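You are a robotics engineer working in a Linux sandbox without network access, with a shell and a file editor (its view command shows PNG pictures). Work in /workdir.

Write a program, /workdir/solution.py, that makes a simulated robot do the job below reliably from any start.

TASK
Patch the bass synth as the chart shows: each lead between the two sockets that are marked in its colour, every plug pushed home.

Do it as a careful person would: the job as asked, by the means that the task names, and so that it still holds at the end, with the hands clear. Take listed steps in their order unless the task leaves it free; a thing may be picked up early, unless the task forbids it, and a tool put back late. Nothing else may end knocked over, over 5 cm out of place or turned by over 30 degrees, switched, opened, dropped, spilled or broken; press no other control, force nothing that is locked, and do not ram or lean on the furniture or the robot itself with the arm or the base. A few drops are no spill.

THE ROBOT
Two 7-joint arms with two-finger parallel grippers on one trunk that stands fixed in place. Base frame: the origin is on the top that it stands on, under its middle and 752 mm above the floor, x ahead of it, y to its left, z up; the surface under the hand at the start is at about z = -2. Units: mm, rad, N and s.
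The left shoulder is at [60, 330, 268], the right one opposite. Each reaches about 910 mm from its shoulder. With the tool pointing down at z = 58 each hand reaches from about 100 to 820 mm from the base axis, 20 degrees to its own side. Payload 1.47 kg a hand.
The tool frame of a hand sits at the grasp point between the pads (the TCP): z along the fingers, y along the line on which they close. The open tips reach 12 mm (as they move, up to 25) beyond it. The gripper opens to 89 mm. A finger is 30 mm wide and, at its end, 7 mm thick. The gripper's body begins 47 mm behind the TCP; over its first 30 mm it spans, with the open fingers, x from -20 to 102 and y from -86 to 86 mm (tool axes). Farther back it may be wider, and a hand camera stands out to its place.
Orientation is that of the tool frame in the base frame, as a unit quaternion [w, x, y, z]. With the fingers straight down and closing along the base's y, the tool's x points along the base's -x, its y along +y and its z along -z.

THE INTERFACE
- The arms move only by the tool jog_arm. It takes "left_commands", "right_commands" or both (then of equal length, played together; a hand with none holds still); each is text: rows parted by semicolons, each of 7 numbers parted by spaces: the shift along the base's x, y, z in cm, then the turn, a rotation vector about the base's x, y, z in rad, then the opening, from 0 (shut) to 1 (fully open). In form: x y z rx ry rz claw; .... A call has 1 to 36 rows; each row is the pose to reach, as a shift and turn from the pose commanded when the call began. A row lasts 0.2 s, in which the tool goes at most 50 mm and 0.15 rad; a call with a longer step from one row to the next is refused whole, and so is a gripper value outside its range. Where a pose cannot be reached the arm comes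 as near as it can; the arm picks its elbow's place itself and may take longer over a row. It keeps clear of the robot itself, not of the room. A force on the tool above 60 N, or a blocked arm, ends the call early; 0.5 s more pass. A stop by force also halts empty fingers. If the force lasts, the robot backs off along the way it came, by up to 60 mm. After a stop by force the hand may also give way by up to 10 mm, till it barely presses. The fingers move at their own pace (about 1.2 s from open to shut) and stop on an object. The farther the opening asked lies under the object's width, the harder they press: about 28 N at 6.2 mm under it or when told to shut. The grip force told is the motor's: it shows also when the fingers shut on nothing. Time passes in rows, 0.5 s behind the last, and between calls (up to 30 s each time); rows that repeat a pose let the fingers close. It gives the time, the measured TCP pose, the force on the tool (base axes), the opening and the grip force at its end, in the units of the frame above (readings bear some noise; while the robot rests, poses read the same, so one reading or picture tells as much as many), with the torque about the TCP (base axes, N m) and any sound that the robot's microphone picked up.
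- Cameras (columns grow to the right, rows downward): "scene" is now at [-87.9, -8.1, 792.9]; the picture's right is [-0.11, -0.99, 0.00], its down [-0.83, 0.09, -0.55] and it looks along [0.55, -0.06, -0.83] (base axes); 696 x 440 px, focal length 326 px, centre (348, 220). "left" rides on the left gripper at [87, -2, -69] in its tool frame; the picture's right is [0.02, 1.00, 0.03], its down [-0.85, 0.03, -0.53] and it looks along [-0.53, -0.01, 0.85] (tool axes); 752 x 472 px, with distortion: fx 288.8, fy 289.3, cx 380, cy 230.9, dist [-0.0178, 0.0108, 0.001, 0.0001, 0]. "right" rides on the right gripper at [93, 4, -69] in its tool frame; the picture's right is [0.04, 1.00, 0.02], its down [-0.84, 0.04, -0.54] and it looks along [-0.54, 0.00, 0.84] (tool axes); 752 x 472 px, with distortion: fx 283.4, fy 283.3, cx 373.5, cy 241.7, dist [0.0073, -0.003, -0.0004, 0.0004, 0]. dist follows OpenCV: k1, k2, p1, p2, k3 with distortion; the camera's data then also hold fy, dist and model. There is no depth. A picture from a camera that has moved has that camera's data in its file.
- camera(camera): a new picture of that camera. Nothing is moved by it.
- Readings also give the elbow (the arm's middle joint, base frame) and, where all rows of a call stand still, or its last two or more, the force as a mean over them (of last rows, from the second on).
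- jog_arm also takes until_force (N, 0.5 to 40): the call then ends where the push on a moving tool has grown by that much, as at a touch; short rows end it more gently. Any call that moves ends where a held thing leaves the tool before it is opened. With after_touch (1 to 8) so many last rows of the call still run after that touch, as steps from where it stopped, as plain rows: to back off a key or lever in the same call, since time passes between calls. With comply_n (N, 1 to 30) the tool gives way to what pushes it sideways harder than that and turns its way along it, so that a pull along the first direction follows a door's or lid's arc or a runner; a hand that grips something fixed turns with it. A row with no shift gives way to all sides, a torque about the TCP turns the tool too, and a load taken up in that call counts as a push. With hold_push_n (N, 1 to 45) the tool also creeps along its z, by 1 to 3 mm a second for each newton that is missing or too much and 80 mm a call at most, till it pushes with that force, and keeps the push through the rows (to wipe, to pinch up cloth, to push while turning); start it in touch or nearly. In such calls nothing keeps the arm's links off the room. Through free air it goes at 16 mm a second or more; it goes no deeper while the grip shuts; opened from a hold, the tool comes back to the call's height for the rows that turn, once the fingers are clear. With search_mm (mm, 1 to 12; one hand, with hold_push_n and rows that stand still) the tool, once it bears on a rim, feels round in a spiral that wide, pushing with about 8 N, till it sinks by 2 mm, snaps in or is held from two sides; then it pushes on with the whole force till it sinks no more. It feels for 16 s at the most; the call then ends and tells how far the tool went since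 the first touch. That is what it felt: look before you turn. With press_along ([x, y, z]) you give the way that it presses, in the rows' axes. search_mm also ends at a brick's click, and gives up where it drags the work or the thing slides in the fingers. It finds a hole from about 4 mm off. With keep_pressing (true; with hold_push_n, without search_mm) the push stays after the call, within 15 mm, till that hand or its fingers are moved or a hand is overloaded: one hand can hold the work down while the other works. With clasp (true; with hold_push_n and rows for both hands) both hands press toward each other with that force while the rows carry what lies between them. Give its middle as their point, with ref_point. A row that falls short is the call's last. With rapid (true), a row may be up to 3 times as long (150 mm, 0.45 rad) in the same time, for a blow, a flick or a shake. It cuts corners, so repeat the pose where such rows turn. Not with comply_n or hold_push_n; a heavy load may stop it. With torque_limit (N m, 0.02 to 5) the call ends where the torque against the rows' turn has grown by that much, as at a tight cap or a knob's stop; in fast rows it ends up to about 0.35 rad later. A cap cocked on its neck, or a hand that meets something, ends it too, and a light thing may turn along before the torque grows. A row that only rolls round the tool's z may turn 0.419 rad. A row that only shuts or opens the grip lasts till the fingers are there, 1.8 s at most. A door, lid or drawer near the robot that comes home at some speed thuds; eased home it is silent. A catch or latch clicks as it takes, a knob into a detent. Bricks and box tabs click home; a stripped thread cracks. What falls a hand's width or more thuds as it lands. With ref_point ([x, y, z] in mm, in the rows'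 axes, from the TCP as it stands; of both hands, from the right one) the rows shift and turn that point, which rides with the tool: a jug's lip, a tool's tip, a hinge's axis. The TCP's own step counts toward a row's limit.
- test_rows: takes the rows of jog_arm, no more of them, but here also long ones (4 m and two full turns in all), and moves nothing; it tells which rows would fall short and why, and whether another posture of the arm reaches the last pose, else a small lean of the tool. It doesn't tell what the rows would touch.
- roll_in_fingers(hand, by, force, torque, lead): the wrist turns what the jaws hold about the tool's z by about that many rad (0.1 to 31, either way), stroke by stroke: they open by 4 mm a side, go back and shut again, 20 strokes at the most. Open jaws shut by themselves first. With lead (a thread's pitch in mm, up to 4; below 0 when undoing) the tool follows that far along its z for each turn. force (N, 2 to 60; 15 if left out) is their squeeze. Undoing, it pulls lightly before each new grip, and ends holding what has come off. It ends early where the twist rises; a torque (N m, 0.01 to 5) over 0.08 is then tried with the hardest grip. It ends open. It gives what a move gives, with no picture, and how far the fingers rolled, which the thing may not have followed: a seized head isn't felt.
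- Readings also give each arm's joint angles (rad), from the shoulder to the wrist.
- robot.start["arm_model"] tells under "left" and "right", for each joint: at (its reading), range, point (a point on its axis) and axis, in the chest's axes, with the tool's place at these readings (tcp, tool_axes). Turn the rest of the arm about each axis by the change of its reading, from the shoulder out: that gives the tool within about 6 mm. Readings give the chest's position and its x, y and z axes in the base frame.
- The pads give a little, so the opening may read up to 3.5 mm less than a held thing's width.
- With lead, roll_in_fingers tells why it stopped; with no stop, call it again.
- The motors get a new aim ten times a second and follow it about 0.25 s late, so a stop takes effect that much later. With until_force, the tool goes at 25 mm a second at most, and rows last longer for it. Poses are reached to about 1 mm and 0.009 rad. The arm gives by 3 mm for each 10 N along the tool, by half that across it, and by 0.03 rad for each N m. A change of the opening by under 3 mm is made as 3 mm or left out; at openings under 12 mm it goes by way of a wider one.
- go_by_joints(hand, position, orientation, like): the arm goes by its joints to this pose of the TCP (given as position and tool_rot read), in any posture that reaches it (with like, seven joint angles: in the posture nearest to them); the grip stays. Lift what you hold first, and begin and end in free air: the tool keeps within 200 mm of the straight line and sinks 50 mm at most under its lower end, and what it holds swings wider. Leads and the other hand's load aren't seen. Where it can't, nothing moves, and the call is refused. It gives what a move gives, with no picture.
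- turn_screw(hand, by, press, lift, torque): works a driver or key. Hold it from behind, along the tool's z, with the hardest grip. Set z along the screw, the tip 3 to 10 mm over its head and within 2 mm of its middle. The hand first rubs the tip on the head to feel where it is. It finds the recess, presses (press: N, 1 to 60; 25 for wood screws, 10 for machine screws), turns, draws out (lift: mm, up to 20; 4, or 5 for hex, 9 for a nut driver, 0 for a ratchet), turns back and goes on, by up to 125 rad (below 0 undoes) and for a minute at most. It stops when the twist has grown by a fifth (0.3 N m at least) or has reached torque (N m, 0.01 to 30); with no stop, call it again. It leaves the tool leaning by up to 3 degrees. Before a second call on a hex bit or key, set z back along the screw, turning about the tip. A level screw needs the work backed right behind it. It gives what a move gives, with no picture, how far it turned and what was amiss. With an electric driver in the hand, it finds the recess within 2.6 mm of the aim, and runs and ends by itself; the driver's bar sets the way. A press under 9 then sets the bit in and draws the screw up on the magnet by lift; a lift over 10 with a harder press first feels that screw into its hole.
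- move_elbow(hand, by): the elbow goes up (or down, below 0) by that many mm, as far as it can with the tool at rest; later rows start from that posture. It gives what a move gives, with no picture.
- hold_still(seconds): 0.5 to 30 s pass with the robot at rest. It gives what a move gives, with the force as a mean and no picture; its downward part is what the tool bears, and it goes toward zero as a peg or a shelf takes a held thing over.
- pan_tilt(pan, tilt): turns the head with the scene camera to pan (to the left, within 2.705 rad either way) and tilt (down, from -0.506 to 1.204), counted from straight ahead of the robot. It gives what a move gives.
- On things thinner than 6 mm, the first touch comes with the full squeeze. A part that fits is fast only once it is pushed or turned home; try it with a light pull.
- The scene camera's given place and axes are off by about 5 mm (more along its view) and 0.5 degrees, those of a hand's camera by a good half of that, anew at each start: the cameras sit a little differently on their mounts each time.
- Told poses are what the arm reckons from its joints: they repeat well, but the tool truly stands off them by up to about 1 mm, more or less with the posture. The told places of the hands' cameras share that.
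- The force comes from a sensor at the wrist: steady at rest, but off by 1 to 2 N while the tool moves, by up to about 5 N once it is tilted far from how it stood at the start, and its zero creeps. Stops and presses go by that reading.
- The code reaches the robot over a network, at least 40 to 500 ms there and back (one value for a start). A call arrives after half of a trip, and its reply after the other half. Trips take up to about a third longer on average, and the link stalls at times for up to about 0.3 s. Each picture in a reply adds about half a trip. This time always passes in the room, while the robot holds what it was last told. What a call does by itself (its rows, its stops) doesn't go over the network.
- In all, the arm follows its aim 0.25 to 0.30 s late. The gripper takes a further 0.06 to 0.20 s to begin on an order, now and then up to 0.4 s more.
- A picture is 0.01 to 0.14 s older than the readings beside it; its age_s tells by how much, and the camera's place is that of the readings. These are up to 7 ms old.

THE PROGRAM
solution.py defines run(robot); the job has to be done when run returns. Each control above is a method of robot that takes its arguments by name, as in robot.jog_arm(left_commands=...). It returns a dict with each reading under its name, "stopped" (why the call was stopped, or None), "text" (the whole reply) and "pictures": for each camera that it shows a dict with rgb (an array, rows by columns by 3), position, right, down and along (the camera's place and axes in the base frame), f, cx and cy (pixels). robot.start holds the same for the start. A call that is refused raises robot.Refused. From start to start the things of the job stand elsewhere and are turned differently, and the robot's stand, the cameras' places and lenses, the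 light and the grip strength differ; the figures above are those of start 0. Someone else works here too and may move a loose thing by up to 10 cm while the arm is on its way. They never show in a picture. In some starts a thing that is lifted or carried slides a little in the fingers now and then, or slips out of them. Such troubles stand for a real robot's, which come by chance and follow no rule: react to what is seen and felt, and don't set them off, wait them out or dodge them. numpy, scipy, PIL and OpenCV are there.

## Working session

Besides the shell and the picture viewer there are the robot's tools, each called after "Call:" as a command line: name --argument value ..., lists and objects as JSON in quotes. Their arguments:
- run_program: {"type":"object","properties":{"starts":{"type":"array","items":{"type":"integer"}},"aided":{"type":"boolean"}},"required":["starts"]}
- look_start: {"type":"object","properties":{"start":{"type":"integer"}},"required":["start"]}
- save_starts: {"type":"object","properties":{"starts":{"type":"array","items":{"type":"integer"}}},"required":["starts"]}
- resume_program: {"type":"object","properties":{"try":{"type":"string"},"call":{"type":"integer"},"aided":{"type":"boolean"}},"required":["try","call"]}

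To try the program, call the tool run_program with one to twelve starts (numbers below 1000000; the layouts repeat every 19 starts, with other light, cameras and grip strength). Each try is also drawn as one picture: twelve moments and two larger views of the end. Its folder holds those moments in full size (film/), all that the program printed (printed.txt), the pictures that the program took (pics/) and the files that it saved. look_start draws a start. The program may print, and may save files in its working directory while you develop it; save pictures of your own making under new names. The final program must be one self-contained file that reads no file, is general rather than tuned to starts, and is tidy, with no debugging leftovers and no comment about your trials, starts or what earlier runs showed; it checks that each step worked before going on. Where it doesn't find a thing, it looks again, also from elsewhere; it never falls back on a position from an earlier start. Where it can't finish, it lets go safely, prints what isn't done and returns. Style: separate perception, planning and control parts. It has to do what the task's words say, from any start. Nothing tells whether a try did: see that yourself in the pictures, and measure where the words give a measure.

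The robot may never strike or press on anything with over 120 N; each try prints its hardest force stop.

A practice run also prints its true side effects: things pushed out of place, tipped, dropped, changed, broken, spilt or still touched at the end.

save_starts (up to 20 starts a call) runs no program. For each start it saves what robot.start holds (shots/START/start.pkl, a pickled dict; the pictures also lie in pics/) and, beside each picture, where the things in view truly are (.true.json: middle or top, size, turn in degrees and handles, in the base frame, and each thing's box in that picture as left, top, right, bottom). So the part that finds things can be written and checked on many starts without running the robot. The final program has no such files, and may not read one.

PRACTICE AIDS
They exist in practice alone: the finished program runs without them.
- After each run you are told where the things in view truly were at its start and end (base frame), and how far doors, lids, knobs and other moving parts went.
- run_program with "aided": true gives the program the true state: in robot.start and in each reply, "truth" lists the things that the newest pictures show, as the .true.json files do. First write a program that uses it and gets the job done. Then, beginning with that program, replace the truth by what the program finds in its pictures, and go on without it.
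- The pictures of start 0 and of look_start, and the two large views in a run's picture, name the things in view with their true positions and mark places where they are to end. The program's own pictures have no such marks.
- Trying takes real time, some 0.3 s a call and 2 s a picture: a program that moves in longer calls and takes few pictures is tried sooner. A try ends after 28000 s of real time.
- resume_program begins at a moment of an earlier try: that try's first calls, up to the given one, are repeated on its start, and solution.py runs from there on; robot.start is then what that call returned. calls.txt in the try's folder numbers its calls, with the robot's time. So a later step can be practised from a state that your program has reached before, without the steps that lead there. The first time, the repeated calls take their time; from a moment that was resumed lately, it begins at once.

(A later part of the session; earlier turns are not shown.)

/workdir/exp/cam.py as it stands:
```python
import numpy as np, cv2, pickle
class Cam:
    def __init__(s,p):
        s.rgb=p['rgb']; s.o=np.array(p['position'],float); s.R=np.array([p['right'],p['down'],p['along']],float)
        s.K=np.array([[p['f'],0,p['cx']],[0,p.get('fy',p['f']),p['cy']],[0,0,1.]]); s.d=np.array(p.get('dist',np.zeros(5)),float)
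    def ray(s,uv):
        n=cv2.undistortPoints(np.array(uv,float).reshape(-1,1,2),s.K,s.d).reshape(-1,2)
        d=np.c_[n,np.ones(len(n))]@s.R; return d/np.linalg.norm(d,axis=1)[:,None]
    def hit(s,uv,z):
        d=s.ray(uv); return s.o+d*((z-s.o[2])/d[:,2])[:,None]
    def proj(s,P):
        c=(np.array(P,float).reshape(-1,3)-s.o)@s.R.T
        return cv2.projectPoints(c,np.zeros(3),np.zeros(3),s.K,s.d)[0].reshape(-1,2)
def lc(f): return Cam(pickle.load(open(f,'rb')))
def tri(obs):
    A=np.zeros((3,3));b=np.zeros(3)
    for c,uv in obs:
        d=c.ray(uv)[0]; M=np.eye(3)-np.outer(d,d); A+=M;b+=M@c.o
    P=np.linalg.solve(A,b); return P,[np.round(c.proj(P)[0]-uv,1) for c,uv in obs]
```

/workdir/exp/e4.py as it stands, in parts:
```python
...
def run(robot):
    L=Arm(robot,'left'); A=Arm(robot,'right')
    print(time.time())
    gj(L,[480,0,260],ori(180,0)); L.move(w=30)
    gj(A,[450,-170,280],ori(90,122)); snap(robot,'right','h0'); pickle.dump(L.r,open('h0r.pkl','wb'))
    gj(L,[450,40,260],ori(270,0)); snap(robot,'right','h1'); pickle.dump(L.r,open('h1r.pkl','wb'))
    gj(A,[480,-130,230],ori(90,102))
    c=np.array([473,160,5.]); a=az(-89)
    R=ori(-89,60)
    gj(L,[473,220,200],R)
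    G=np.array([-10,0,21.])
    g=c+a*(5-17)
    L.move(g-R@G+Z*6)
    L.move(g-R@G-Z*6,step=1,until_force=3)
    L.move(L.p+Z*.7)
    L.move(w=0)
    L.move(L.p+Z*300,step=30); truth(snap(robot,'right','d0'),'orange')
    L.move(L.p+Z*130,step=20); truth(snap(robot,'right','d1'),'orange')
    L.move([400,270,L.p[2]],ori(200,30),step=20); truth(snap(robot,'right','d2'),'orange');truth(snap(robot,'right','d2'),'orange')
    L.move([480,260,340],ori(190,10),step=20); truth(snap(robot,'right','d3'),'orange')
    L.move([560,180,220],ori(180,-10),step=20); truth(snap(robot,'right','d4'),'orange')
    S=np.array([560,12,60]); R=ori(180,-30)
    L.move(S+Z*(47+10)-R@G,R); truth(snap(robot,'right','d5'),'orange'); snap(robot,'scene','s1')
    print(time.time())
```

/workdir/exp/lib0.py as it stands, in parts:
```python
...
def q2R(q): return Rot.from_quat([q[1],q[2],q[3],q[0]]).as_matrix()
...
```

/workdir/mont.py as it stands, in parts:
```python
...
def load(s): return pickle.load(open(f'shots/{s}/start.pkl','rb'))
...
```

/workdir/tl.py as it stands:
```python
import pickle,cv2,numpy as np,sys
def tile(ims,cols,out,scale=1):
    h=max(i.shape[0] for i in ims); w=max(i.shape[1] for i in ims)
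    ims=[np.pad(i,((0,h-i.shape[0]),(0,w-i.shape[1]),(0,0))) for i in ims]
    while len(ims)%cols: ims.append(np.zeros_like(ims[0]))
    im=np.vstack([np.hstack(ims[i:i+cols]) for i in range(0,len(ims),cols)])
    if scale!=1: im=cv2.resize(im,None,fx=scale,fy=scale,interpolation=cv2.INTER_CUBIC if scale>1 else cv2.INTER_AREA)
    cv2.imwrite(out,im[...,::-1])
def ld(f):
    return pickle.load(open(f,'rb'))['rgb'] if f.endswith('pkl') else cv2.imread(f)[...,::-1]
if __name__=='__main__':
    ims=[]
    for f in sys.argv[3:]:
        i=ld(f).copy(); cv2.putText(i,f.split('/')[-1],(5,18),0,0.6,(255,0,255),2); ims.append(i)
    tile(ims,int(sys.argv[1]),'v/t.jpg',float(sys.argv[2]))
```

Call:
run_program --starts '[0,19]' --aided true

```text
start 0: the program crashed; ended at 3 s after 3 calls; force stops 0; side effects: none; picture: runs/009_start0/film.png
truly, at the start (base frame, mm): red patch lead middle [561.0, -459.0, 4.0]; red jack plug middle [467.0, -547.0, 5.0], turned -56.0 degrees; red jack plug middle [444.0, -513.0, 5.0], turned -56.0 degrees; yellow patch lead middle [577.0, -353.0, 3.0]; yellow jack plug middle [455.0, -305.0, 5.0], turned -126.0 degrees; yellow jack plug middle [480.0, -271.0, 5.0], turned -128.0 degrees; green patch lead middle [522.0, -392.0, 2.0]; green jack plug middle [396.0, -422.0, 5.0], turned -88.0 degrees; green jack plug middle [394.0, -382.0, 5.0], turned -87.0 degrees; blue patch lead middle [364.0, 285.0, 1.0]; blue jack plug middle [399.0, 161.0, 5.0], turned 4.0 degrees; blue jack plug middle [357.0, 158.0, 5.0], turned 2.0 degrees; orange patch lead middle [444.0, 286.0, 1.0]; orange jack plug middle [473.0, 160.0, 5.0], turned 1.0 degrees; orange jack plug middle [431.0, 159.0, 5.0], turned -1.0 degrees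; purple patch lead middle [578.0, 285.0, 1.0]
truly, at the end (base frame, mm): red patch lead middle [561.0, -459.0, 4.0]; red jack plug middle [467.0, -547.0, 5.0], turned -56.0 degrees; red jack plug middle [444.0, -513.0, 5.0], turned -56.0 degrees; yellow patch lead middle [577.0, -353.0, 3.0]; yellow jack plug middle [455.0, -305.0, 5.0], turned -126.0 degrees; yellow jack plug middle [480.0, -271.0, 5.0], turned -128.0 degrees; green patch lead middle [522.0, -392.0, 2.0]; green jack plug middle [396.0, -422.0, 5.0], turned -88.0 degrees; green jack plug middle [394.0, -382.0, 5.0], turned -87.0 degrees; blue patch lead middle [364.0, 285.0, 1.0]; blue jack plug middle [399.0, 161.0, 5.0], turned 4.0 degrees; blue jack plug middle [357.0, 158.0, 5.0], turned 2.0 degrees; orange patch lead middle [444.0, 286.0, 1.0]; orange jack plug middle [473.0, 160.0, 5.0], turned 1.0 degrees; orange jack plug middle [431.0, 159.0, 5.0], turned -1.0 degrees; purple patch lead middle [578.0, 285.0, 1.0]
1799083532.3180182
gj 1.1 [479.8  -0.6 259.8] [ 0.33  0.21  0.38  1.7  -0.08  1.25 -2.42] None 1.225144624710083
left t=2.9 cmd [479.8  -0.6 259.8] got [480.   -0.4 260.2] ang 0.20 F [0.1 0.  0. ] w 29.6 M [0.0, 0.03, 0.0]
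Traceback (most recent call last):
  File "solution.py", line 56, in run
    gj(A,[450,-170,280],ori(90,122)); snap(robot,'right','h0'); pickle.dump(L.r,open('h0r.pkl','wb'))
    ~~^^^^^^^^^^^^^^^^^^^^^^^^^^^^^^
  File "solution.py", line 51, in gj
    t=time.time(); A.r=A.robot.go_by_joints(hand=A.side,position=[float(v) for v in p],orientation=R2q(R),**k); A.sync(); print('gj',A.r['time_s'],A.mp,A.q,A.r['stopped'],time.time()-t)
                       ~~~~~~~~~~~~~~~~~~~~^^^^^^^^^^^^^^^^^^^^^^^^^^^^^^^^^^^^^^^^^^^^^^^^^^^^^^^^^^^^^^^^^^^
Refused: it found no way there; nothing moved

start 19: the program crashed; ended at 4 s after 3 calls; force stops 0; side effects: none; picture: runs/009_start19/film.png
truly, at the start (base frame, mm): red patch lead middle [561.0, -459.0, 4.0]; red jack plug middle [467.0, -547.0, 5.0], turned -56.0 degrees; red jack plug middle [444.0, -513.0, 5.0], turned -56.0 degrees; yellow patch lead middle [577.0, -353.0, 3.0]; yellow jack plug middle [455.0, -305.0, 5.0], turned -126.0 degrees; yellow jack plug middle [480.0, -270.0, 5.0], turned -128.0 degrees; green patch lead middle [522.0, -392.0, 2.0]; green jack plug middle [396.0, -422.0, 5.0], turned -88.0 degrees; green jack plug middle [394.0, -382.0, 5.0], turned -87.0 degrees; blue patch lead middle [364.0, 285.0, 1.0]; blue jack plug middle [399.0, 161.0, 5.0], turned 4.0 degrees; blue jack plug middle [357.0, 158.0, 5.0], turned 2.0 degrees; orange patch lead middle [444.0, 286.0, 1.0]; orange jack plug middle [473.0, 160.0, 5.0], turned 1.0 degrees; orange jack plug middle [431.0, 159.0, 5.0], turned -1.0 degrees; purple patch lead middle [578.0, 285.0, 1.0]
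truly, at the end (base frame, mm): red patch lead middle [561.0, -459.0, 4.0]; red jack plug middle [467.0, -547.0, 5.0], turned -56.0 degrees; red jack plug middle [444.0, -513.0, 5.0], turned -56.0 degrees; yellow patch lead middle [577.0, -353.0, 3.0]; yellow jack plug middle [455.0, -305.0, 5.0], turned -126.0 degrees; yellow jack plug middle [480.0, -270.0, 5.0], turned -128.0 degrees; green patch lead middle [522.0, -392.0, 2.0]; green jack plug middle [396.0, -422.0, 5.0], turned -88.0 degrees; green jack plug middle [394.0, -382.0, 5.0], turned -87.0 degrees; blue patch lead middle [364.0, 285.0, 1.0]; blue jack plug middle [399.0, 161.0, 5.0], turned 4.0 degrees; blue jack plug middle [357.0, 158.0, 5.0], turned 2.0 degrees; orange patch lead middle [444.0, 286.0, 1.0]; orange jack plug middle [473.0, 160.0, 5.0], turned 1.0 degrees; orange jack plug middle [431.0, 159.0, 5.0], turned -1.0 degrees; purple patch lead middle [578.0, 285.0, 1.0]
1799083532.9426718
gj 1.6 [480.5   0.3 259.9] [ 0.34  0.21  0.37  1.7  -0.09  1.24 -2.42] None 1.5148591995239258
left t=3.5 cmd [480.5   0.3 259.9] got [480.2   0.2 259.8] ang 0.16 F [-0.3  0.1 -0.3] w 29.6 M [-0.03, -0.05, 0.0]
Traceback (most recent call last):
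  File "solution.py", line 56, in run
    gj(A,[450,-170,280],ori(90,122)); snap(robot,'right','h0'); pickle.dump(L.r,open('h0r.pkl','wb'))
    ~~^^^^^^^^^^^^^^^^^^^^^^^^^^^^^^
  File "solution.py", line 51, in gj
    t=time.time(); A.r=A.robot.go_by_joints(hand=A.side,position=[float(v) for v in p],orientation=R2q(R),**k); A.sync(); print('gj',A.r['time_s'],A.mp,A.q,A.r['stopped'],time.time()-t)
                       ~~~~~~~~~~~~~~~~~~~~^^^^^^^^^^^^^^^^^^^^^^^^^^^^^^^^^^^^^^^^^^^^^^^^^^^^^^^^^^^^^^^^^^^
Refused: it found no way there; nothing moved
```

```bash
cd /workdir; ls runs; d=runs/009_start0; grep -v "^left" $d/printed.txt; sed -n '1p;$p' runs/010*/printed.txt; python3 tl.py 3 0.85 $d/{h0,h1,d0,d1,d2,d3,d4,d5,s1}.pkl
```

```text
002_start7
003_start0
004_start0
005_start0
006_start0
007_start0
008_start0
009_start0
009_start19
1799083532.3180182
gj 1.1 [479.8  -0.6 259.8] [ 0.33  0.21  0.38  1.7  -0.08  1.25 -2.42] None 1.225144624710083
Traceback (most recent call last):
  File "solution.py", line 56, in run
    gj(A,[450,-170,280],ori(90,122)); snap(robot,'right','h0'); pickle.dump(L.r,open('h0r.pkl','wb'))
    ~~^^^^^^^^^^^^^^^^^^^^^^^^^^^^^^
  File "solution.py", line 51, in gj
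    t=time.time(); A.r=A.robot.go_by_joints(hand=A.side,position=[float(v) for v in p],orientation=R2q(R),**k); A.sync(); print('gj',A.r['time_s'],A.mp,A.q,A.r['stopped'],time.time()-t)
                       ~~~~~~~~~~~~~~~~~~~~^^^^^^^^^^^^^^^^^^^^^^^^^^^^^^^^^^^^^^^^^^^^^^^^^^^^^^^^^^^^^^^^^^^
Refused: it found no way there; nothing movedsed: can't read runs/010*/printed.txt: No such file or directory
Traceback (most recent call last):
  File "/workdir/tl.py", line 14, in <module>
    i=ld(f).copy(); cv2.putText(i,f.split('/')[-1],(5,18),0,0.6,(255,0,255),2); ims.append(i)
      ~~^^^
  File "/workdir/tl.py", line 10, in ld
    return pickle.load(open(f,'rb'))['rgb'] if f.endswith('pkl') else cv2.imread(f)[...,::-1]
                       ~~~~^^^^^^^^
FileNotFoundError: [Errno 2] No such file or directory: 'runs/009_start0/h0.pkl'
```

View /workdir/v/t.jpg

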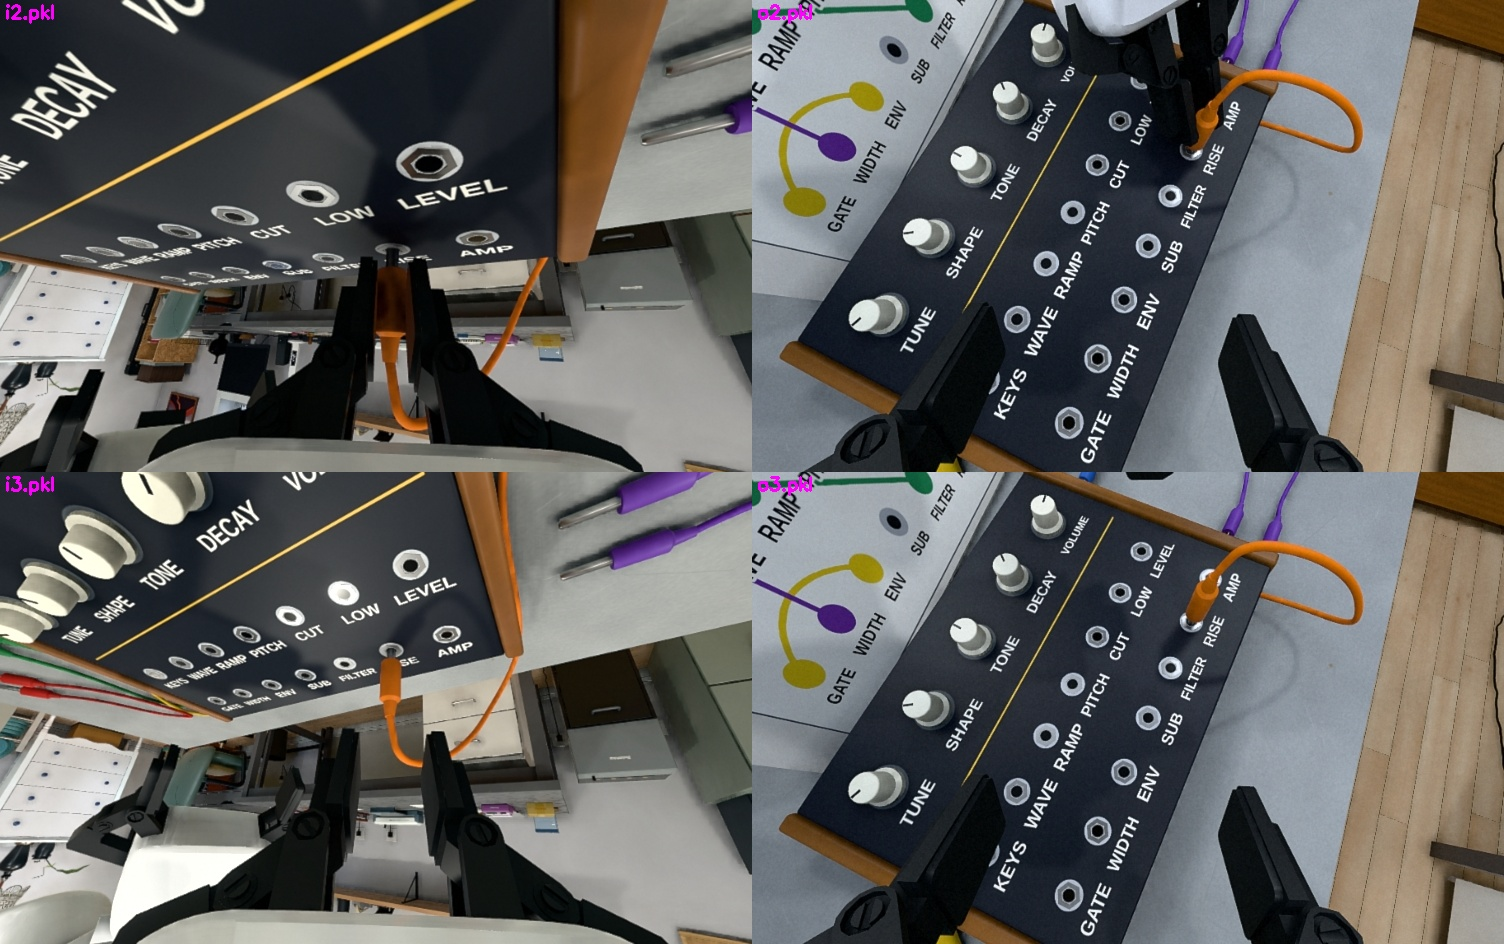

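```bash
cd /workdir; sed -i 's/gj(A,\[450,-170,280\],ori(90,122))/gj(A,[450,-190,370],ori(-90,-63))/; s/gj(A,\[480,-130,230\],ori(90,102))/gj(A,[480,-130,260],ori(-90,-63))/; s/gj(L,\[450,40,260\]/gj(L,[450,60,260]/' exp/e4.py; cat exp/lib0.py exp/e4.py > solution.py; rm v/t.jpg
```

```text
(no output)
```

Call:
run_program --starts '[0]' --aided true

```text
start 0: the program ran to its end; ended at 39 s after 26 calls; force stops 0; side effects: synth orange lead a is still touched; picture: runs/010_start0/film.png
truly, at the start (base frame, mm): red patch lead middle [561.0, -459.0, 4.0]; red jack plug middle [467.0, -547.0, 5.0], turned -56.0 degrees; red jack plug middle [444.0, -513.0, 5.0], turned -56.0 degrees; yellow patch lead middle [577.0, -353.0, 3.0]; yellow jack plug middle [455.0, -305.0, 5.0], turned -126.0 degrees; yellow jack plug middle [480.0, -271.0, 5.0], turned -128.0 degrees; green patch lead middle [522.0, -392.0, 2.0]; green jack plug middle [396.0, -422.0, 5.0], turned -88.0 degrees; green jack plug middle [394.0, -382.0, 5.0], turned -87.0 degrees; blue patch lead middle [364.0, 285.0, 1.0]; blue jack plug middle [399.0, 161.0, 5.0], turned 4.0 degrees; blue jack plug middle [357.0, 158.0, 5.0], turned 2.0 degrees; orange patch lead middle [444.0, 286.0, 1.0]; orange jack plug middle [473.0, 160.0, 5.0], turned 1.0 degrees; orange jack plug middle [431.0, 159.0, 5.0], turned -1.0 degrees; purple patch lead middle [578.0, 285.0, 1.0]
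truly, at the end (base frame, mm): red patch lead middle [561.0, -459.0, 4.0]; red jack plug middle [467.0, -547.0, 5.0], turned -56.0 degrees; red jack plug middle [444.0, -513.0, 5.0], turned -56.0 degrees; yellow patch lead middle [577.0, -353.0, 3.0]; yellow jack plug middle [455.0, -305.0, 5.0], turned -126.0 degrees; yellow jack plug middle [480.0, -271.0, 5.0], turned -128.0 degrees; green patch lead middle [522.0, -392.0, 2.0]; green jack plug middle [396.0, -422.0, 5.0], turned -88.0 degrees; green jack plug middle [394.0, -382.0, 5.0], turned -87.0 degrees; blue patch lead middle [364.0, 285.0, 1.0]; blue jack plug middle [399.0, 161.0, 5.0], turned 4.0 degrees; blue jack plug middle [357.0, 158.0, 5.0], turned 2.0 degrees; orange patch lead middle [619.0, 91.0, 76.0]; orange jack plug middle [562.0, 13.0, 105.0], turned -44.0 degrees; orange jack plug middle [534.0, 237.0, 6.0], turned -148.0 degrees; purple patch lead middle [578.0, 285.0, 1.0]
md [480.2  -0.3 259.6] got [480.4  -0.1 259.8] ang 0.16 F [0.2 0.  0. ] w 29.6 M [0.0, 0.04, 0.01]
gj 5.5 [ 450.2 -189.3  370. ] [ 0.38 -0.28 -0.51  2.2   0.96  1.45  1.21] None 2.4345145225524902
gj 8.6 [450.   60.3 260.4] [ 0.34  0.    0.27  1.95 -0.    1.2  -0.96] None 2.5052406787872314
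gj 10.3 [ 480.5 -130.3  259.8] [ 0.29 -0.03 -0.29  2.27  1.18  1.28  0.96] None 1.3804128170013428
gj 12.9 [473.3 220.3 199.7] [-0.09  0.05 -0.12  2.31  1.07  1.34 -2.35] None 2.4321601390838623
left t=14.7 cmd [472.6 185.2  30.2] got [472.3 184.9  30.3] ang 0.19 F [ 0.1 -0.3  0. ] w 29.6 M [0.01, 0.03, 0.01]
left t=17.6 cmd [472.6 185.2  18.2] got [472.  185.   23.3] ang 0.11 F [-0.4 -0.3  0.8] w 29.9 M [0.02, 0.03, 0.04]
     ["stopped in row 11 (left hand): the force on the tool changed by as much as was asked; the commanded pose now lies on the row's line, as far along as the tool got"]
left t=18.6 cmd [472. 185.  24.] got [472.1 185.   24.2] ang 0.00 F [ 0.  -0.6  0.1] w 29.6 M [0.03, 0.02, 0.02]
left t=20.2 cmd [472. 185.  24.] got [472.  184.9  24. ] ang 0.09 F [-0.2 -0.5  0.1] w 13.6 M [0.04, 0.01, 0.03]
left t=23.0 cmd [472. 185. 324.] got [472.1 184.9 324. ] ang 0.00 F [-0.1 -0.7 -0.2] w 13.6 M [0.05, 0.0, 0.05]
   T [473.0, 160.0, 305.0] 1.0 90 [295.0, 315.0]
   T [422.0, 146.0, 18.0] -25.0 58 [-7.0, 44.0]
left t=25.6 cmd [472. 185. 454.] got [471.5 184.6 454.4] ang 0.09 F [-0.1 -0.5 -0.6] w 13.6 M [-0.02, 0.02, 0.02]
   T [472.0, 160.0, 435.0] 1.0 90 [425.0, 445.0]
   T [473.0, 234.0, 46.0] -111.0 7 [10.0, 81.0]
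left t=29.0 cmd [400. 270. 454.] got [400.1 270.  453.8] ang 0.38 F [ 0.  -0.5 -0.6] w 13.6 M [0.07, 0.03, -0.03]
   T [389.0, 265.0, 425.0] -42.0 61 [399.0, 450.0]
   T [482.0, 294.0, 65.0] 177.0 9 [29.0, 101.0]
   T [389.0, 266.0, 425.0] -42.0 61 [399.0, 450.0]
   T [457.0, 298.0, 63.0] 178.0 5 [28.0, 99.0]
left t=32.1 cmd [480. 260. 340.] got [480.6 259.4 340.6] ang 0.24 F [ 0.  -0.4 -0.3] w 13.6 M [0.06, 0.02, 0.0]
   T [479.0, 259.0, 309.0] -41.0 40 [276.0, 342.0]
   T [509.0, 292.0, 28.0] -167.0 32 [-6.0, 63.0]
left t=35.2 cmd [560. 180. 220.] got [560.5 179.4 219.7] ang 0.29 F [-0.1 -0.2 -0.2] w 13.6 M [0.02, 0.0, 0.02]
   T [570.0, 180.0, 190.0] -45.0 21 [154.0, 226.0]
   T [520.0, 275.0, 9.0] -125.0 77 [-7.0, 25.0]
left t=38.4 cmd [540.8  12.  130.2] got [542.1  13.6 130.6] ang 0.46 F [ 0.  -0.3 -0.2] w 13.6 M [0.0, 0.03, 0.05]
   T [562.0, 13.0, 105.0] -44.0 1 [71.0, 140.0]
   T [534.0, 237.0, 6.0] -148.0 82 [-7.0, 19.0]
1799083661.9947734
```

```bash
cd /workdir; cat > t1.py <<'E'
import sys; sys.path.insert(0,'exp')
from cam import *; from tl import *; from lib0 import q2R
d='runs/010_start0/'
ims=[]
for n,axn in (('h0',0),('h1',1)):
    c=lc(d+n+'.pkl'); r=pickle.load(open(d+n+'r.pkl','rb')); p=np.array(r['left_position']); R=q2R(r['left_tool_rot'])
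    S=3; a,z=np.meshgrid(np.arange(-100,150,1/S),np.arange(-200,40,1/S))
    P=p+a[...,None]*R[:,axn]+z[...,None]*R[:,2]
    uv=c.proj(P).reshape(*a.shape,2).astype(np.float32)
    im=cv2.remap((255*(c.rgb/255)**.6).astype(np.uint8),uv[...,0],uv[...,1],cv2.INTER_CUBIC)
    for v in range(-100,150,20): im[::3,(v+100)*S]=(255,0,0); cv2.putText(im,str(v),((v+100)*S+2,12),0,.4,(255,0,0))
    for v in range(-200,40,20): im[(v+200)*S,::3]=(255,0,0); cv2.putText(im,str(v),(2,(v+200)*S-2),0,.4,(255,0,0))
    ims.append(im); print((c.o-p)@R)
tile(ims,2,'v/t.jpg')
tile([ld(d+n+'.pkl')[::-1,::-1] for n in ['d0','d2','d4','d5']],4,'v/u.jpg',.6)
E
python3 t1.py
```

```text
[  34.9 -293.7  -58.2]
[353.85   4.75 -59.18]
```

View /workdir/v/t.jpg

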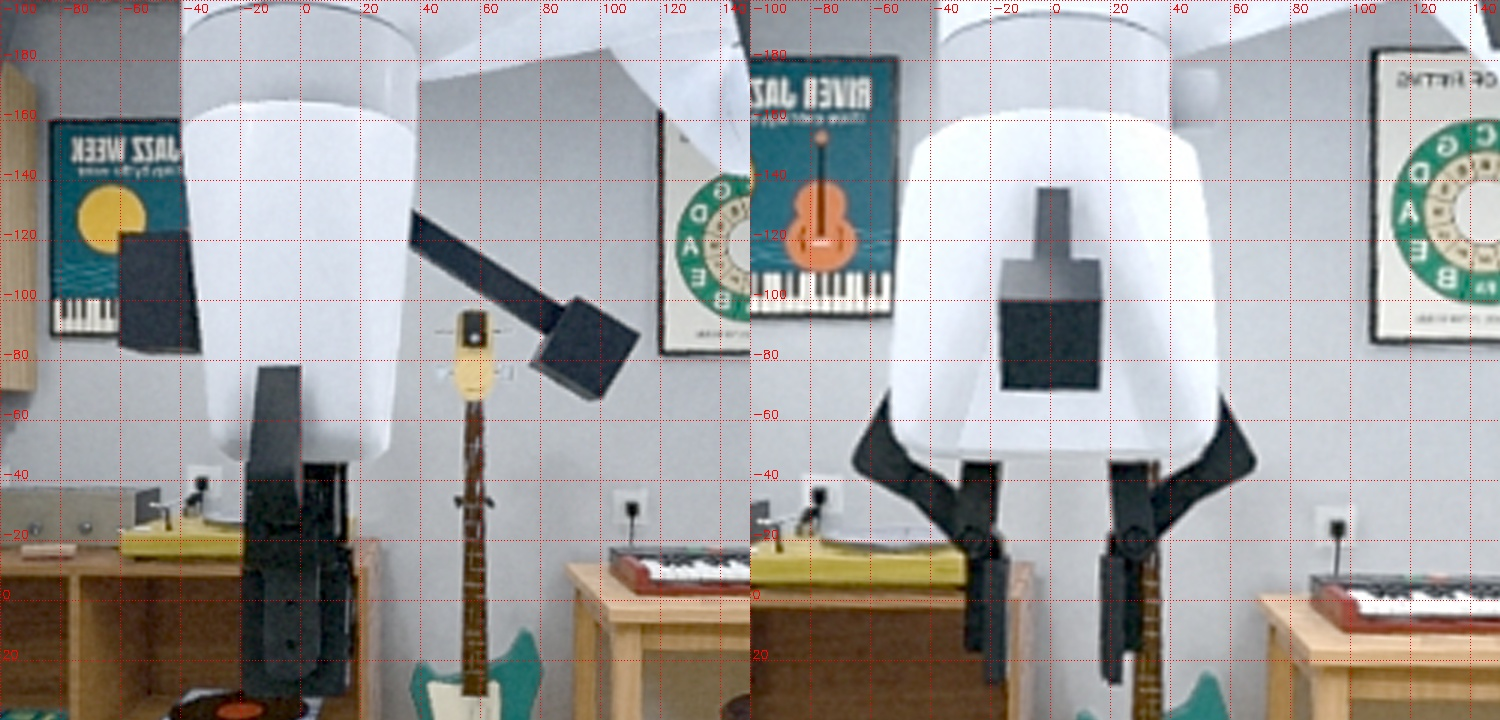

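View /workdir/v/u.jpg

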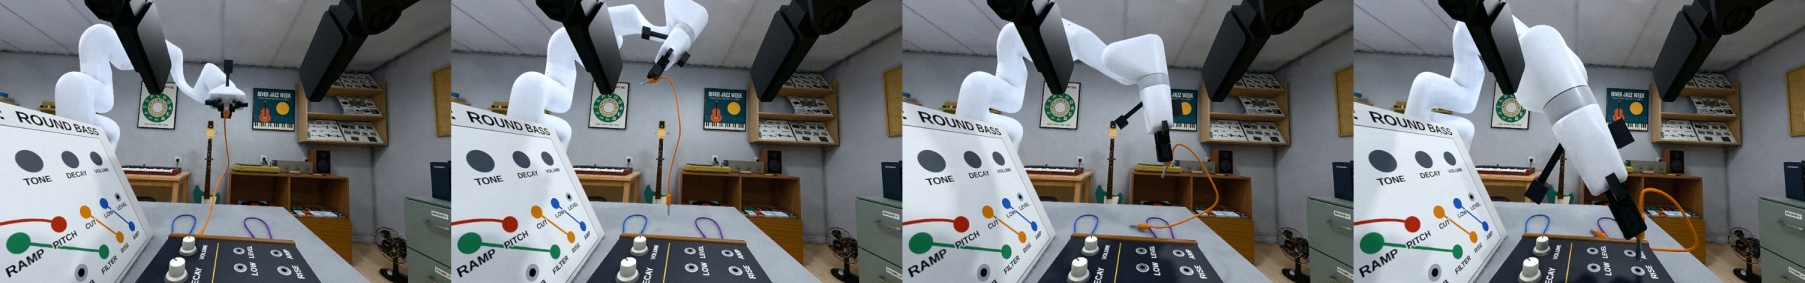

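```bash
cd /workdir; cat > src/00_head.py <<'E'
"""Patch the bass synth as its chart shows.

The hands first survey the panel and read the chart.  Each plug is then taken
with the hand leaning far back, so that it can be stood upright over its socket;
a plug that can't be taken so is first laid on a free spot.  The plug is felt
into the hole, gripped anew and pushed straight down until it snaps home.

Units are mm, N and degrees, except for joint angles (rad).
"""
import itertools
from dataclasses import dataclass, field

import cv2
import numpy as np
from scipy import ndimage
from scipy.optimize import least_squares, minimize
from scipy.spatial import cKDTree
from scipy.spatial.transform import Rotation

SIDES = {"left": 1, "right": -1}
HUES = {"red": -2, "orange": 23, "yellow": 48, "green": 142, "blue": 212, "purple": 270}

# Proportions of the synth and its leads at scale 1; the scale is measured.
# Panel coordinates start amid the sockets: v toward the front, u along the rows.
SOCKETS = list(itertools.product(range(2), range(7)))
SOCKET_VU = np.array([[58.0 * (row - 0.5), 40.0 * (col - 3)] for row, col in SOCKETS])
KNOB_VU = np.array([[-107.0, 55.0 * k] for k in range(-2, 3)])
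RING_RADIUS, KNOB_RADIUS, KNOB_HEIGHT = 9.0, 13.0, 22.0
CASE_BACK, CASE_FRONT, CASE_HALF, CASE_HEIGHT = -152.0, 70.0, 162.0, 62.0
CHEEK_WIDTH, CHEEK_RISE = 12.0, 4.0
PIN, BARREL, SLEEVE, BARREL_RADIUS = 30.0, 28.0, 12.0, 7.0
CORD, CORD_RADIUS = 370.0, 2.2

FULL_OPENING = 89.0
FINGER_HALF = 15.0


class Setback(Exception):
    """A step did not work; the job goes on from what is seen next."""


# ------------------------------------------------------------------ geometry

X, Y, Z = np.eye(3)


def norm(v):
    return np.linalg.norm(v, axis=-1)


def unit(v):
    v = np.asarray(v, float)
    return v / np.maximum(norm(v), 1e-9)[..., None]


def turn(axis, degrees):
    return Rotation.from_rotvec(unit(axis) * np.radians(degrees)).as_matrix()


def rotvec(matrix):
    return Rotation.from_matrix(matrix).as_rotvec()


def heading(degrees):
    angle = np.radians(degrees)
    return np.stack([np.cos(angle), np.sin(angle), 0 * angle], -1)


def azimuth(v):
    return np.degrees(np.arctan2(v[..., 1], v[..., 0]))


def wrap(degrees):
    return (degrees + 180) % 360 - 180


def ramp(value, low, high):
    return np.clip((value - low) / (high - low), 0, 1)


def attitude(facing, tilt):
    """Tool axes with the camera's side toward `facing` and the fingers swung that way by `tilt`."""
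    return turn(Z, facing - 180) @ turn(Y, tilt) @ np.diag([-1.0, 1.0, -1.0])


@dataclass
class Pose:
    p: np.ndarray
    R: np.ndarray

    def shifted(self, by):
        return Pose(self.p + by, self.R)

    def to_base(self, points):
        return points @ self.R.T + self.p

    def to_local(self, points):
        return (points - self.p) @ self.R

    def toward(self, other, share):
        step = Rotation.from_rotvec(rotvec(other.R @ self.R.T) * share).as_matrix()
        return Pose(self.p + (other.p - self.p) * share, step @ self.R)


@dataclass
class Plug:
    """The middle of a plug's barrel and the direction of its pin."""
    centre: np.ndarray
    axis: np.ndarray
    quality: float = 0.0

    def to_base(self, pose):
        return Plug(pose.to_base(self.centre), pose.R @ self.axis, self.quality)

    def to_local(self, pose):
        return Plug(pose.to_local(self.centre), self.axis @ pose.R, self.quality)


@dataclass
class Synth:
    origin: np.ndarray
    yaw: float
    scale: float

    @property
    def frame(self):
        return Pose(self.origin, turn(Z, self.yaw))

    def point(self, vu, height=0.0):
        vu = np.asarray(vu, float)
        local = np.concatenate([vu, np.full(vu.shape[:-1] + (1,), height)], -1)
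        return self.frame.to_base(local * self.scale)

    def socket(self, name):
        return self.point(SOCKET_VU[SOCKETS.index(name)])

    def outside(self, points):
        """Level distance from the case's outline, negative within it."""
        local = self.frame.to_local(points)
        dv = abs(local[..., 0] - self.scale * (CASE_FRONT + CASE_BACK) / 2)
        dv = dv - self.scale * (CASE_FRONT - CASE_BACK) / 2
        return corner_distance(dv, abs(local[..., 1]) - self.scale * CASE_HALF)


def corner_distance(a, b):
    """Signed distance from the region where two distances, square to each other, are negative."""
    return np.hypot(np.maximum(a, 0), np.maximum(b, 0)) + np.minimum(np.maximum(a, b), 0)


def fingertip(opening):
    """How far the fingers reach beyond the TCP."""
    return 24.5 - 12.5 * (max(opening - 20, 0) / 69) ** 2


def hand_parts(opening):
    """The hand as convex blocks, each between two rectangles (x0, x1, y0, y1, z) of the tool frame."""
    half, tip = opening / 2, fingertip(opening)
    blocks = []
    for s in (1, -1):
        blocks += [
            [(-15, 15, s * half, s * (half + 7), tip), (-15, 15, s * half, s * (half + 7), tip - 40)],
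            [(-9, 9, s * half, s * (half + 13), tip - 8), (-15, 15, s * half, s * (half + 14), tip - 40)],
            [(-15, 15, s * (half + 3), s * (half + 19), tip - 40), (-15, 15, s * 12, s * (half + 19), -47)],
            [(-7, 7, s * (half + 8), s * (half + 19), tip - 44), (-7, 7, s * 30, s * (66 + half / 2.2), -45)],
            [(-7, 7, s * 30, s * (66 + half / 2.2), -45), (-7, 7, s * 30, s * (52 + half / 1.3), -72)]]
    blocks += [
        [(-29, 29, -54, 54, -47), (-40, 40, -52, 52, -160)],
        [(-39, 39, -39, 55, -160), (-39, 39, -39, 55, -200)],
        [(-60, -30, -16, 16, -83), (-60, -30, -16, 16, -123)],
        [(92, 104, -17, 17, -64), (74, 117, -17, 17, -84)],
        [(74, 117, -17, 17, -84), (30, 45, -6, 6, -130)]]
    return [np.array([[[[x, y, z] for x in (x0, x1)] for y in (y0, y1)] for x0, x1, y0, y1, z in block], float)
            for block in blocks]
E
cat > src/10_view.py <<'E'


# ---------------------------------------------------------------- perception

class View:
    """One picture, freed of distortion, with the pose of its camera."""

    def __init__(self, picture, side=None, tool=None, opening=FULL_OPENING):
        self.focal = np.array([picture["f"], picture.get("fy", picture["f"])], float)
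        self.middle = np.array([picture["cx"], picture["cy"]], float)
        self.rgb = np.ascontiguousarray(picture["rgb"], np.uint8)
        if "dist" in picture:
            lens = np.array([[self.focal[0], 0, self.middle[0]], [0, self.focal[1], self.middle[1]], [0, 0, 1]])
            maps = cv2.initUndistortRectifyMap(lens, np.array(picture["dist"], float), None, lens,
                                               self.rgb.shape[1::-1], cv2.CV_32FC1)
            self.rgb = cv2.remap(self.rgb, *maps, cv2.INTER_CUBIC, borderMode=cv2.BORDER_REPLICATE)
        axes = np.array([picture["right"], picture["down"], picture["along"]], float).T
        self.told = Pose(np.array(picture["position"], float), Rotation.from_matrix(axes).as_matrix())
        self.side, self.tool = side, tool
        self.calibrate(Calibration())
        self.open = self._past_hand(opening)

    def calibrate(self, calibration):
        self.camera = calibration.correct(self.told)
        self.image = self.rgb.astype(np.float32) * calibration.gains.astype(np.float32)
        self.hue, self.saturation, self.value = cv2.split(cv2.cvtColor(self.image, cv2.COLOR_RGB2HSV))
        self.white = self.image.min(2)
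        self.chroma = self.value - self.white

    def _past_hand(self, opening):
        """1 where the camera's own hand is not in the way."""
        mask = np.ones(self.rgb.shape[:2], np.float32)
        if self.tool is not None:
            for block in hand_parts(opening)[:11]:
                corners = self.tool.to_base(block.reshape(-1, 3))
                corners = corners[self.depth(corners) > 5]
                if len(corners) > 2:
                    cv2.fillConvexPoly(mask, cv2.convexHull(self.pixel(corners).round().astype(np.int32)), 0)
        return cv2.erode(mask, np.ones((11, 11), np.uint8))

    def depth(self, points):
        return (points - self.camera.p) @ self.camera.R[:, 2]

    def pixel(self, points, camera=None):
        local = (camera or self.camera).to_local(points)
        return local[..., :2] / np.maximum(local[..., 2:], 1e-3) * self.focal + self.middle

    def ray(self, pixels):
        flat = (np.asarray(pixels, float) - self.middle) / self.focal
        return unit(np.concatenate([flat, np.ones(flat.shape[:-1] + (1,))], -1) @ self.camera.R.T)

    def at_height(self, pixels, z):
        ray = self.ray(pixels)
        return self.camera.p + ray * ((z - self.camera.p[2]) / np.minimum(ray[..., 2], -1e-3))[..., None]

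    def sample(self, layer, points):
        """Values of a picture-sized layer where the points show, 0 beyond the picture."""
        return read_pixels(layer, self.pixel(points))

    def hue_match(self, colour):
        """1 where the hue is nearer to this lead's than to its neighbours' on the colour wheel."""
        gaps = [wrap(hue - HUES[colour]) for name, hue in HUES.items() if name != colour]
        above = min(min(g for g in gaps if g > 0) / 2, 30)
        below = min(min(-g for g in gaps if g < 0) / 2, 30)
        off = wrap(self.hue - HUES[colour])
        return ramp(np.minimum(above - off, off + below), -2, 2)

    def tint(self, colour):
        """How strongly each pixel shows the colour."""
        return (self.chroma * self.hue_match(colour) * ramp(self.saturation, 0.15, 0.4)).astype(np.float32)

    def coloured(self, colour):
        least = 0.58 if colour in ("red", "orange", "yellow") else 0.42
        return (self.hue_match(colour) > 0.5) & (self.saturation > least) & (self.chroma > 30)


@dataclass
class Calibration:
    """A camera's true seat against the told one (in its own axes), and its white balance."""
    seat: np.ndarray = field(default_factory=lambda: np.zeros(6))
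    gains: np.ndarray = field(default_factory=lambda: np.ones(3))

    def correct(self, told):
        twist = Rotation.from_rotvec(np.radians(self.seat[3:])).as_matrix()
        return Pose(told.to_base(self.seat[:3]), told.R @ twist)


def read_pixels(layer, pixels):
    return ndimage.map_coordinates(layer, [pixels[..., 1], pixels[..., 0]], order=1, output=np.float32)


def level_grid(centre, half, step):
    """A square of level points around the centre, indexed by x and then y."""
    ticks = np.arange(-half, half + step / 2, step)
    return centre + ticks[:, None, None] * X + ticks[None, :, None] * Y


def peaks(layer, least, spacing):
    """Indices of the local maxima, the strongest first."""
    found = np.argwhere((layer >= ndimage.maximum_filter(layer, 5)) & (layer > least))
    kept = np.zeros((0, 2), int)
    for index in found[np.argsort(-layer[tuple(found.T)])][:2000]:
        if not len(kept) or norm(kept - index).min() > spacing:
            kept = np.vstack([kept, index])
    return kept


def triangulate(views, pixels):
    """The point nearest to the rays through one pixel of each view."""
    across = [np.eye(3) - np.outer(ray, ray) for ray in (v.ray(px) for v, px in zip(views, pixels))]
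    return np.linalg.solve(sum(across), sum(m @ v.camera.p for m, v in zip(across, views)))
E
cat > src/11_panel.py <<'E'


def find_synth(view, z):
    """A rough pose of the synth from its two rows of bright rings, taken to lie at height z."""
    step = 1.5
    grid = level_grid(np.array([500.0, 0.0, z]), 480, step)
    white = view.sample(view.white, grid)
    radius = step * np.hypot(*np.mgrid[-10:11, -10:11])
    disc, rim = (cv2.filter2D(white, -1, k / k.sum()) for k in (radius < 8.5, abs(radius - 13) < 1.5))
    response = (disc - rim) / (disc + rim + 30)
    response *= cv2.erode(view.sample(view.open, grid), np.ones((9, 9), np.uint8))
    spots = grid[tuple(peaks(response, 0.12, 8)[:80].T)][:, :2]
    if len(spots) < 12:
        return None

    def sample(layer, points):
        return read_pixels(layer, (points[..., 1::-1] - grid[0, 0, 1::-1]) / step)

    tree, best, best_score = cKDTree(spots), None, 0.0
    rings = SOCKET_VU @ [1, 1j]
    for a, b in itertools.permutations(spots @ [1, 1j], 2):
        factor = (b - a) / (rings[3] - rings[0])
        if not 0.82 < abs(factor) < 1.2:
            continue
        for first in range(4):
            guess = a + (rings - rings[first]) * factor
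            miss, nearest = tree.query(np.c_[guess.real, guess.imag])
            hit = miss < 5
            if hit.sum() < 11 or not (hit[[0, 7]].any() and hit[[6, 13]].any()):
                continue
            slope, offset = np.polyfit(rings[hit], spots[nearest[hit]] @ [1, 1j], 1)
            synth = Synth(np.array([offset.real, offset.imag, z]), np.angle(slope, deg=True), abs(slope))
            rear = np.median(sample(white, synth.point([[-135, u] for u in range(-120, 121, 10)])))
            knobs = sample(disc, view.at_height(view.pixel(synth.point(KNOB_VU, 12)), z))
            score = sample(response, synth.point(SOCKET_VU)).sum()
            if score > best_score and np.median(knobs) > 1.8 * rear:
                best, best_score = synth, score
    return best


def measure_rings(view, synth):
    """The pixels of the middles of those socket rings that show whole, by socket index."""
    spokes = heading(np.arange(0, 360, 10))
    radii = synth.scale * np.arange(6.0, 12.6, 0.1)
    found = {}
    for index, centre in enumerate(synth.point(SOCKET_VU)):
        near = level_grid(centre, 9, 1.0).reshape(-1, 1, 3)
        inner, outer = (view.sample(view.white, near + r * synth.scale * spokes).mean(1) for r in (7, 11.5))
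        centre = near[np.argmax(inner - outer), 0]
        for _ in range(3):
            points = centre + spokes[:, None] * radii[:, None]
            fall = -ndimage.gaussian_filter1d(view.sample(view.white, points), 5, axis=1, order=1, mode="nearest")
            edge = radii[fall.argmax(1)]
            design = np.c_[spokes[:, :2], np.ones(len(spokes))]
            fit = np.linalg.lstsq(design, edge, rcond=None)[0]
            centre = centre + [fit[0], fit[1], 0]
        is_round = np.std(edge - design @ fit) < 0.35 and abs(fit[2] / synth.scale - RING_RADIUS) < 1
        if is_round and view.sample(view.open, points).min() > 0.5:
            found[index] = view.pixel(centre)
    return found


def fit_survey(views, synth):
    """Solve for the synth's pose and scale together with the hand cameras' seats."""
    calibrations = {side: Calibration() for side in SIDES}
    spread = np.array([3.0, 3.0, 3.0, 0.3, 0.3, 0.3])
    for _ in range(2):
        seen = [(view, rings) for view in views if len(rings := measure_rings(view, synth)) >= 6]
        if any(sum(view.side == side for view, _ in seen) < 3 for side in SIDES):
            raise Setback("the sockets did not show in enough pictures")

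        def errors(x):
            points = Synth(x[:3], x[3], x[4]).point(SOCKET_VU)
            seats = dict(zip(SIDES, x[5:17].reshape(2, 6)))
            parts = [seat / spread for seat in seats.values()] + [x[17:] / 0.4]
            for (view, rings), sag in zip(seen, x[17:].reshape(-1, 3)):
                camera = Calibration(seats[view.side]).correct(view.told).shifted(sag)
                parts.append((view.pixel(points[list(rings)], camera) - list(rings.values())).ravel() / 0.2)
            return np.concatenate(parts)

        start = np.r_[synth.origin, synth.yaw, synth.scale, np.zeros(12 + 3 * len(seen))]
        x = least_squares(errors, least_squares(errors, start, x_scale="jac").x, loss="soft_l1", x_scale="jac").x
        synth = Synth(x[:3], x[3], x[4])
        for side, seat in zip(SIDES, x[5:17].reshape(2, 6)):
            own = [view for view, _ in seen if view.side == side]
            calibrations[side] = Calibration(seat, white_balance(own, synth))
        for view in views:
            view.calibrate(calibrations[view.side])
    return synth, calibrations


def white_balance(views, synth):
    """Channel gains that make the sockets' rings grey."""
    points = synth.point(SOCKET_VU)[:, None] + 6.5 * synth.scale * heading(np.arange(0, 360, 30))
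    colours = np.concatenate([np.stack([view.sample(view.rgb[..., k], points).ravel() for k in range(3)], 1)
                              for view in views])
    colours = colours[(colours.max(1) < 245) & (colours.min(1) > 70)]
    if len(colours) < 20:
        return np.ones(3)
    return np.median(colours.mean(1, keepdims=True) / colours, 0)
E
cat > build.sh <<'E'
cat src/[0-9]*.py > lib.py
E
sh build.sh; cat > t1.py <<'E'
from lib import *
import pickle,json,time
np.set_printoptions(suppress=True,precision=1,linewidth=200)
for s in range(20):
    d=pickle.load(open(f'shots/{s}/start.pkl','rb'))
    t=[t for t in json.load(open(f'shots/{s}/pics/000_scene.true.json'))['things'] if 'size' in t][0]
    sc=t['size'][2]/70; z=t['centre'][2]+55*sc; o=f'{s} sc {sc:.3f}'; t0=time.time()
    for c in ['scene','left','right']:
        tool=None if c=='scene' else Pose(np.array(d[c+'_position']),np.diag([-1.,1,-1]))
        v=View(d['pictures'][c],c,tool); y=find_synth(v,z)
        o+=' | '+('-' if y is None else f'{y.origin[:2]} {y.yaw:.1f} {y.scale:.3f} {len(measure_rings(v,y))}')
    print(o,'%.1f'%(time.time()-t0))
E
python3 t1.py
```

```text
0 sc 1.000 | [525.5 -68.5] -2.0 0.995 0 | [528.3 -62.7] -1.6 0.985 14 | - 0.6
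1 sc 0.986 | [525.3  32.8] -9.2 0.979 0 | [523.3  33.1] -9.7 0.991 14 | - 0.6
2 sc 0.943 | [583.5  51.7] 3.3 0.948 0 | [578.6  57.2] 3.5 0.947 12 | [576.6  60.5] 3.7 0.948 12 0.6
3 sc 1.014 | [551.9 -25.2] 0.1 1.011 0 | [548.6 -26.2] 0.4 1.020 12 | [546.5 -23.5] -0.3 1.022 13 0.6
4 sc 1.043 | [508.1  80.3] -5.4 1.046 0 | [500.   85.5] -5.2 1.054 12 | [501.5  88.4] -5.2 1.040 14 0.6
5 sc 1.043 | [559.6 -28.4] 2.4 1.044 0 | [548.7 -35.2] 2.0 1.052 12 | [544.  -29.8] 2.4 1.041 10 0.6
6 sc 1.043 | [476.4 128.8] 21.2 1.054 0 | [473.  123.1] 20.5 1.034 14 | - 0.5
7 sc 1.029 | [ 551.7 -141. ] -3.9 1.045 0 | [ 548.3 -132.2] -3.9 1.030 11 | [ 543.8 -131.2] -3.9 1.031 13 0.6
8 sc 0.957 | [493.1 144.1] -8.1 0.974 0 | [485.3 148.9] -8.1 0.961 14 | - 0.5
9 sc 0.986 | [550.4 -11.8] -9.6 0.997 0 | [547.8 -17.1] -9.1 0.995 12 | [548.  -15.7] -8.8 0.980 13 0.6
10 sc 1.029 | [536.9   7.5] 10.1 1.020 0 | [535.3   2.3] 10.5 1.029 13 | [538.7  -0.3] 10.4 1.026 11 0.6
11 sc 0.943 | [ 478.8 -168.6] -10.1 0.946 0 | [ 472.1 -165.2] -10.3 0.940 14 | [ 470.9 -167.5] -9.8 0.932 14 0.6
12 sc 1.071 | [572.   11.3] -6.0 1.087 0 | [564.3   1.5] -6.6 1.087 9 | [561.5   8.9] -6.4 1.079 12 0.6
13 sc 0.929 | [531.2   2.1] 20.7 0.927 0 | [538.6  -3.9] 20.8 0.928 13 | [540.1   2.9] 20.5 0.939 9 0.6
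14 sc 0.957 | [542.8  75. ] -5.3 0.960 0 | [533.6  73.5] -5.2 0.953 11 | [532.   69.4] -5.6 0.956 13 0.6
15 sc 0.943 | [546.   -1.5] 3.3 0.924 2 | [554.5   2.1] 3.7 0.929 14 | [552.4   0.3] 3.8 0.935 12 0.6
16 sc 0.943 | [ 535.9 -152.6] -5.6 0.964 0 | [ 528.8 -148.8] -5.3 0.938 14 | - 0.6
17 sc 1.043 | [570.4  16. ] 7.9 1.035 0 | [560.3  17.3] 8.0 1.030 13 | [566.3  13.1] 8.0 1.037 10 0.6
18 sc 1.029 | [518.2  84.4] 7.8 1.033 0 | [522.   82.4] 7.4 1.043 14 | [515.9  83.6] 7.7 1.030 14 0.6
19 sc 1.000 | [530.1 -62.1] -1.8 0.986 0 | [527.  -63.8] -2.1 0.988 12 | [528.2 -67. ] -1.9 1.003 8 0.6
```

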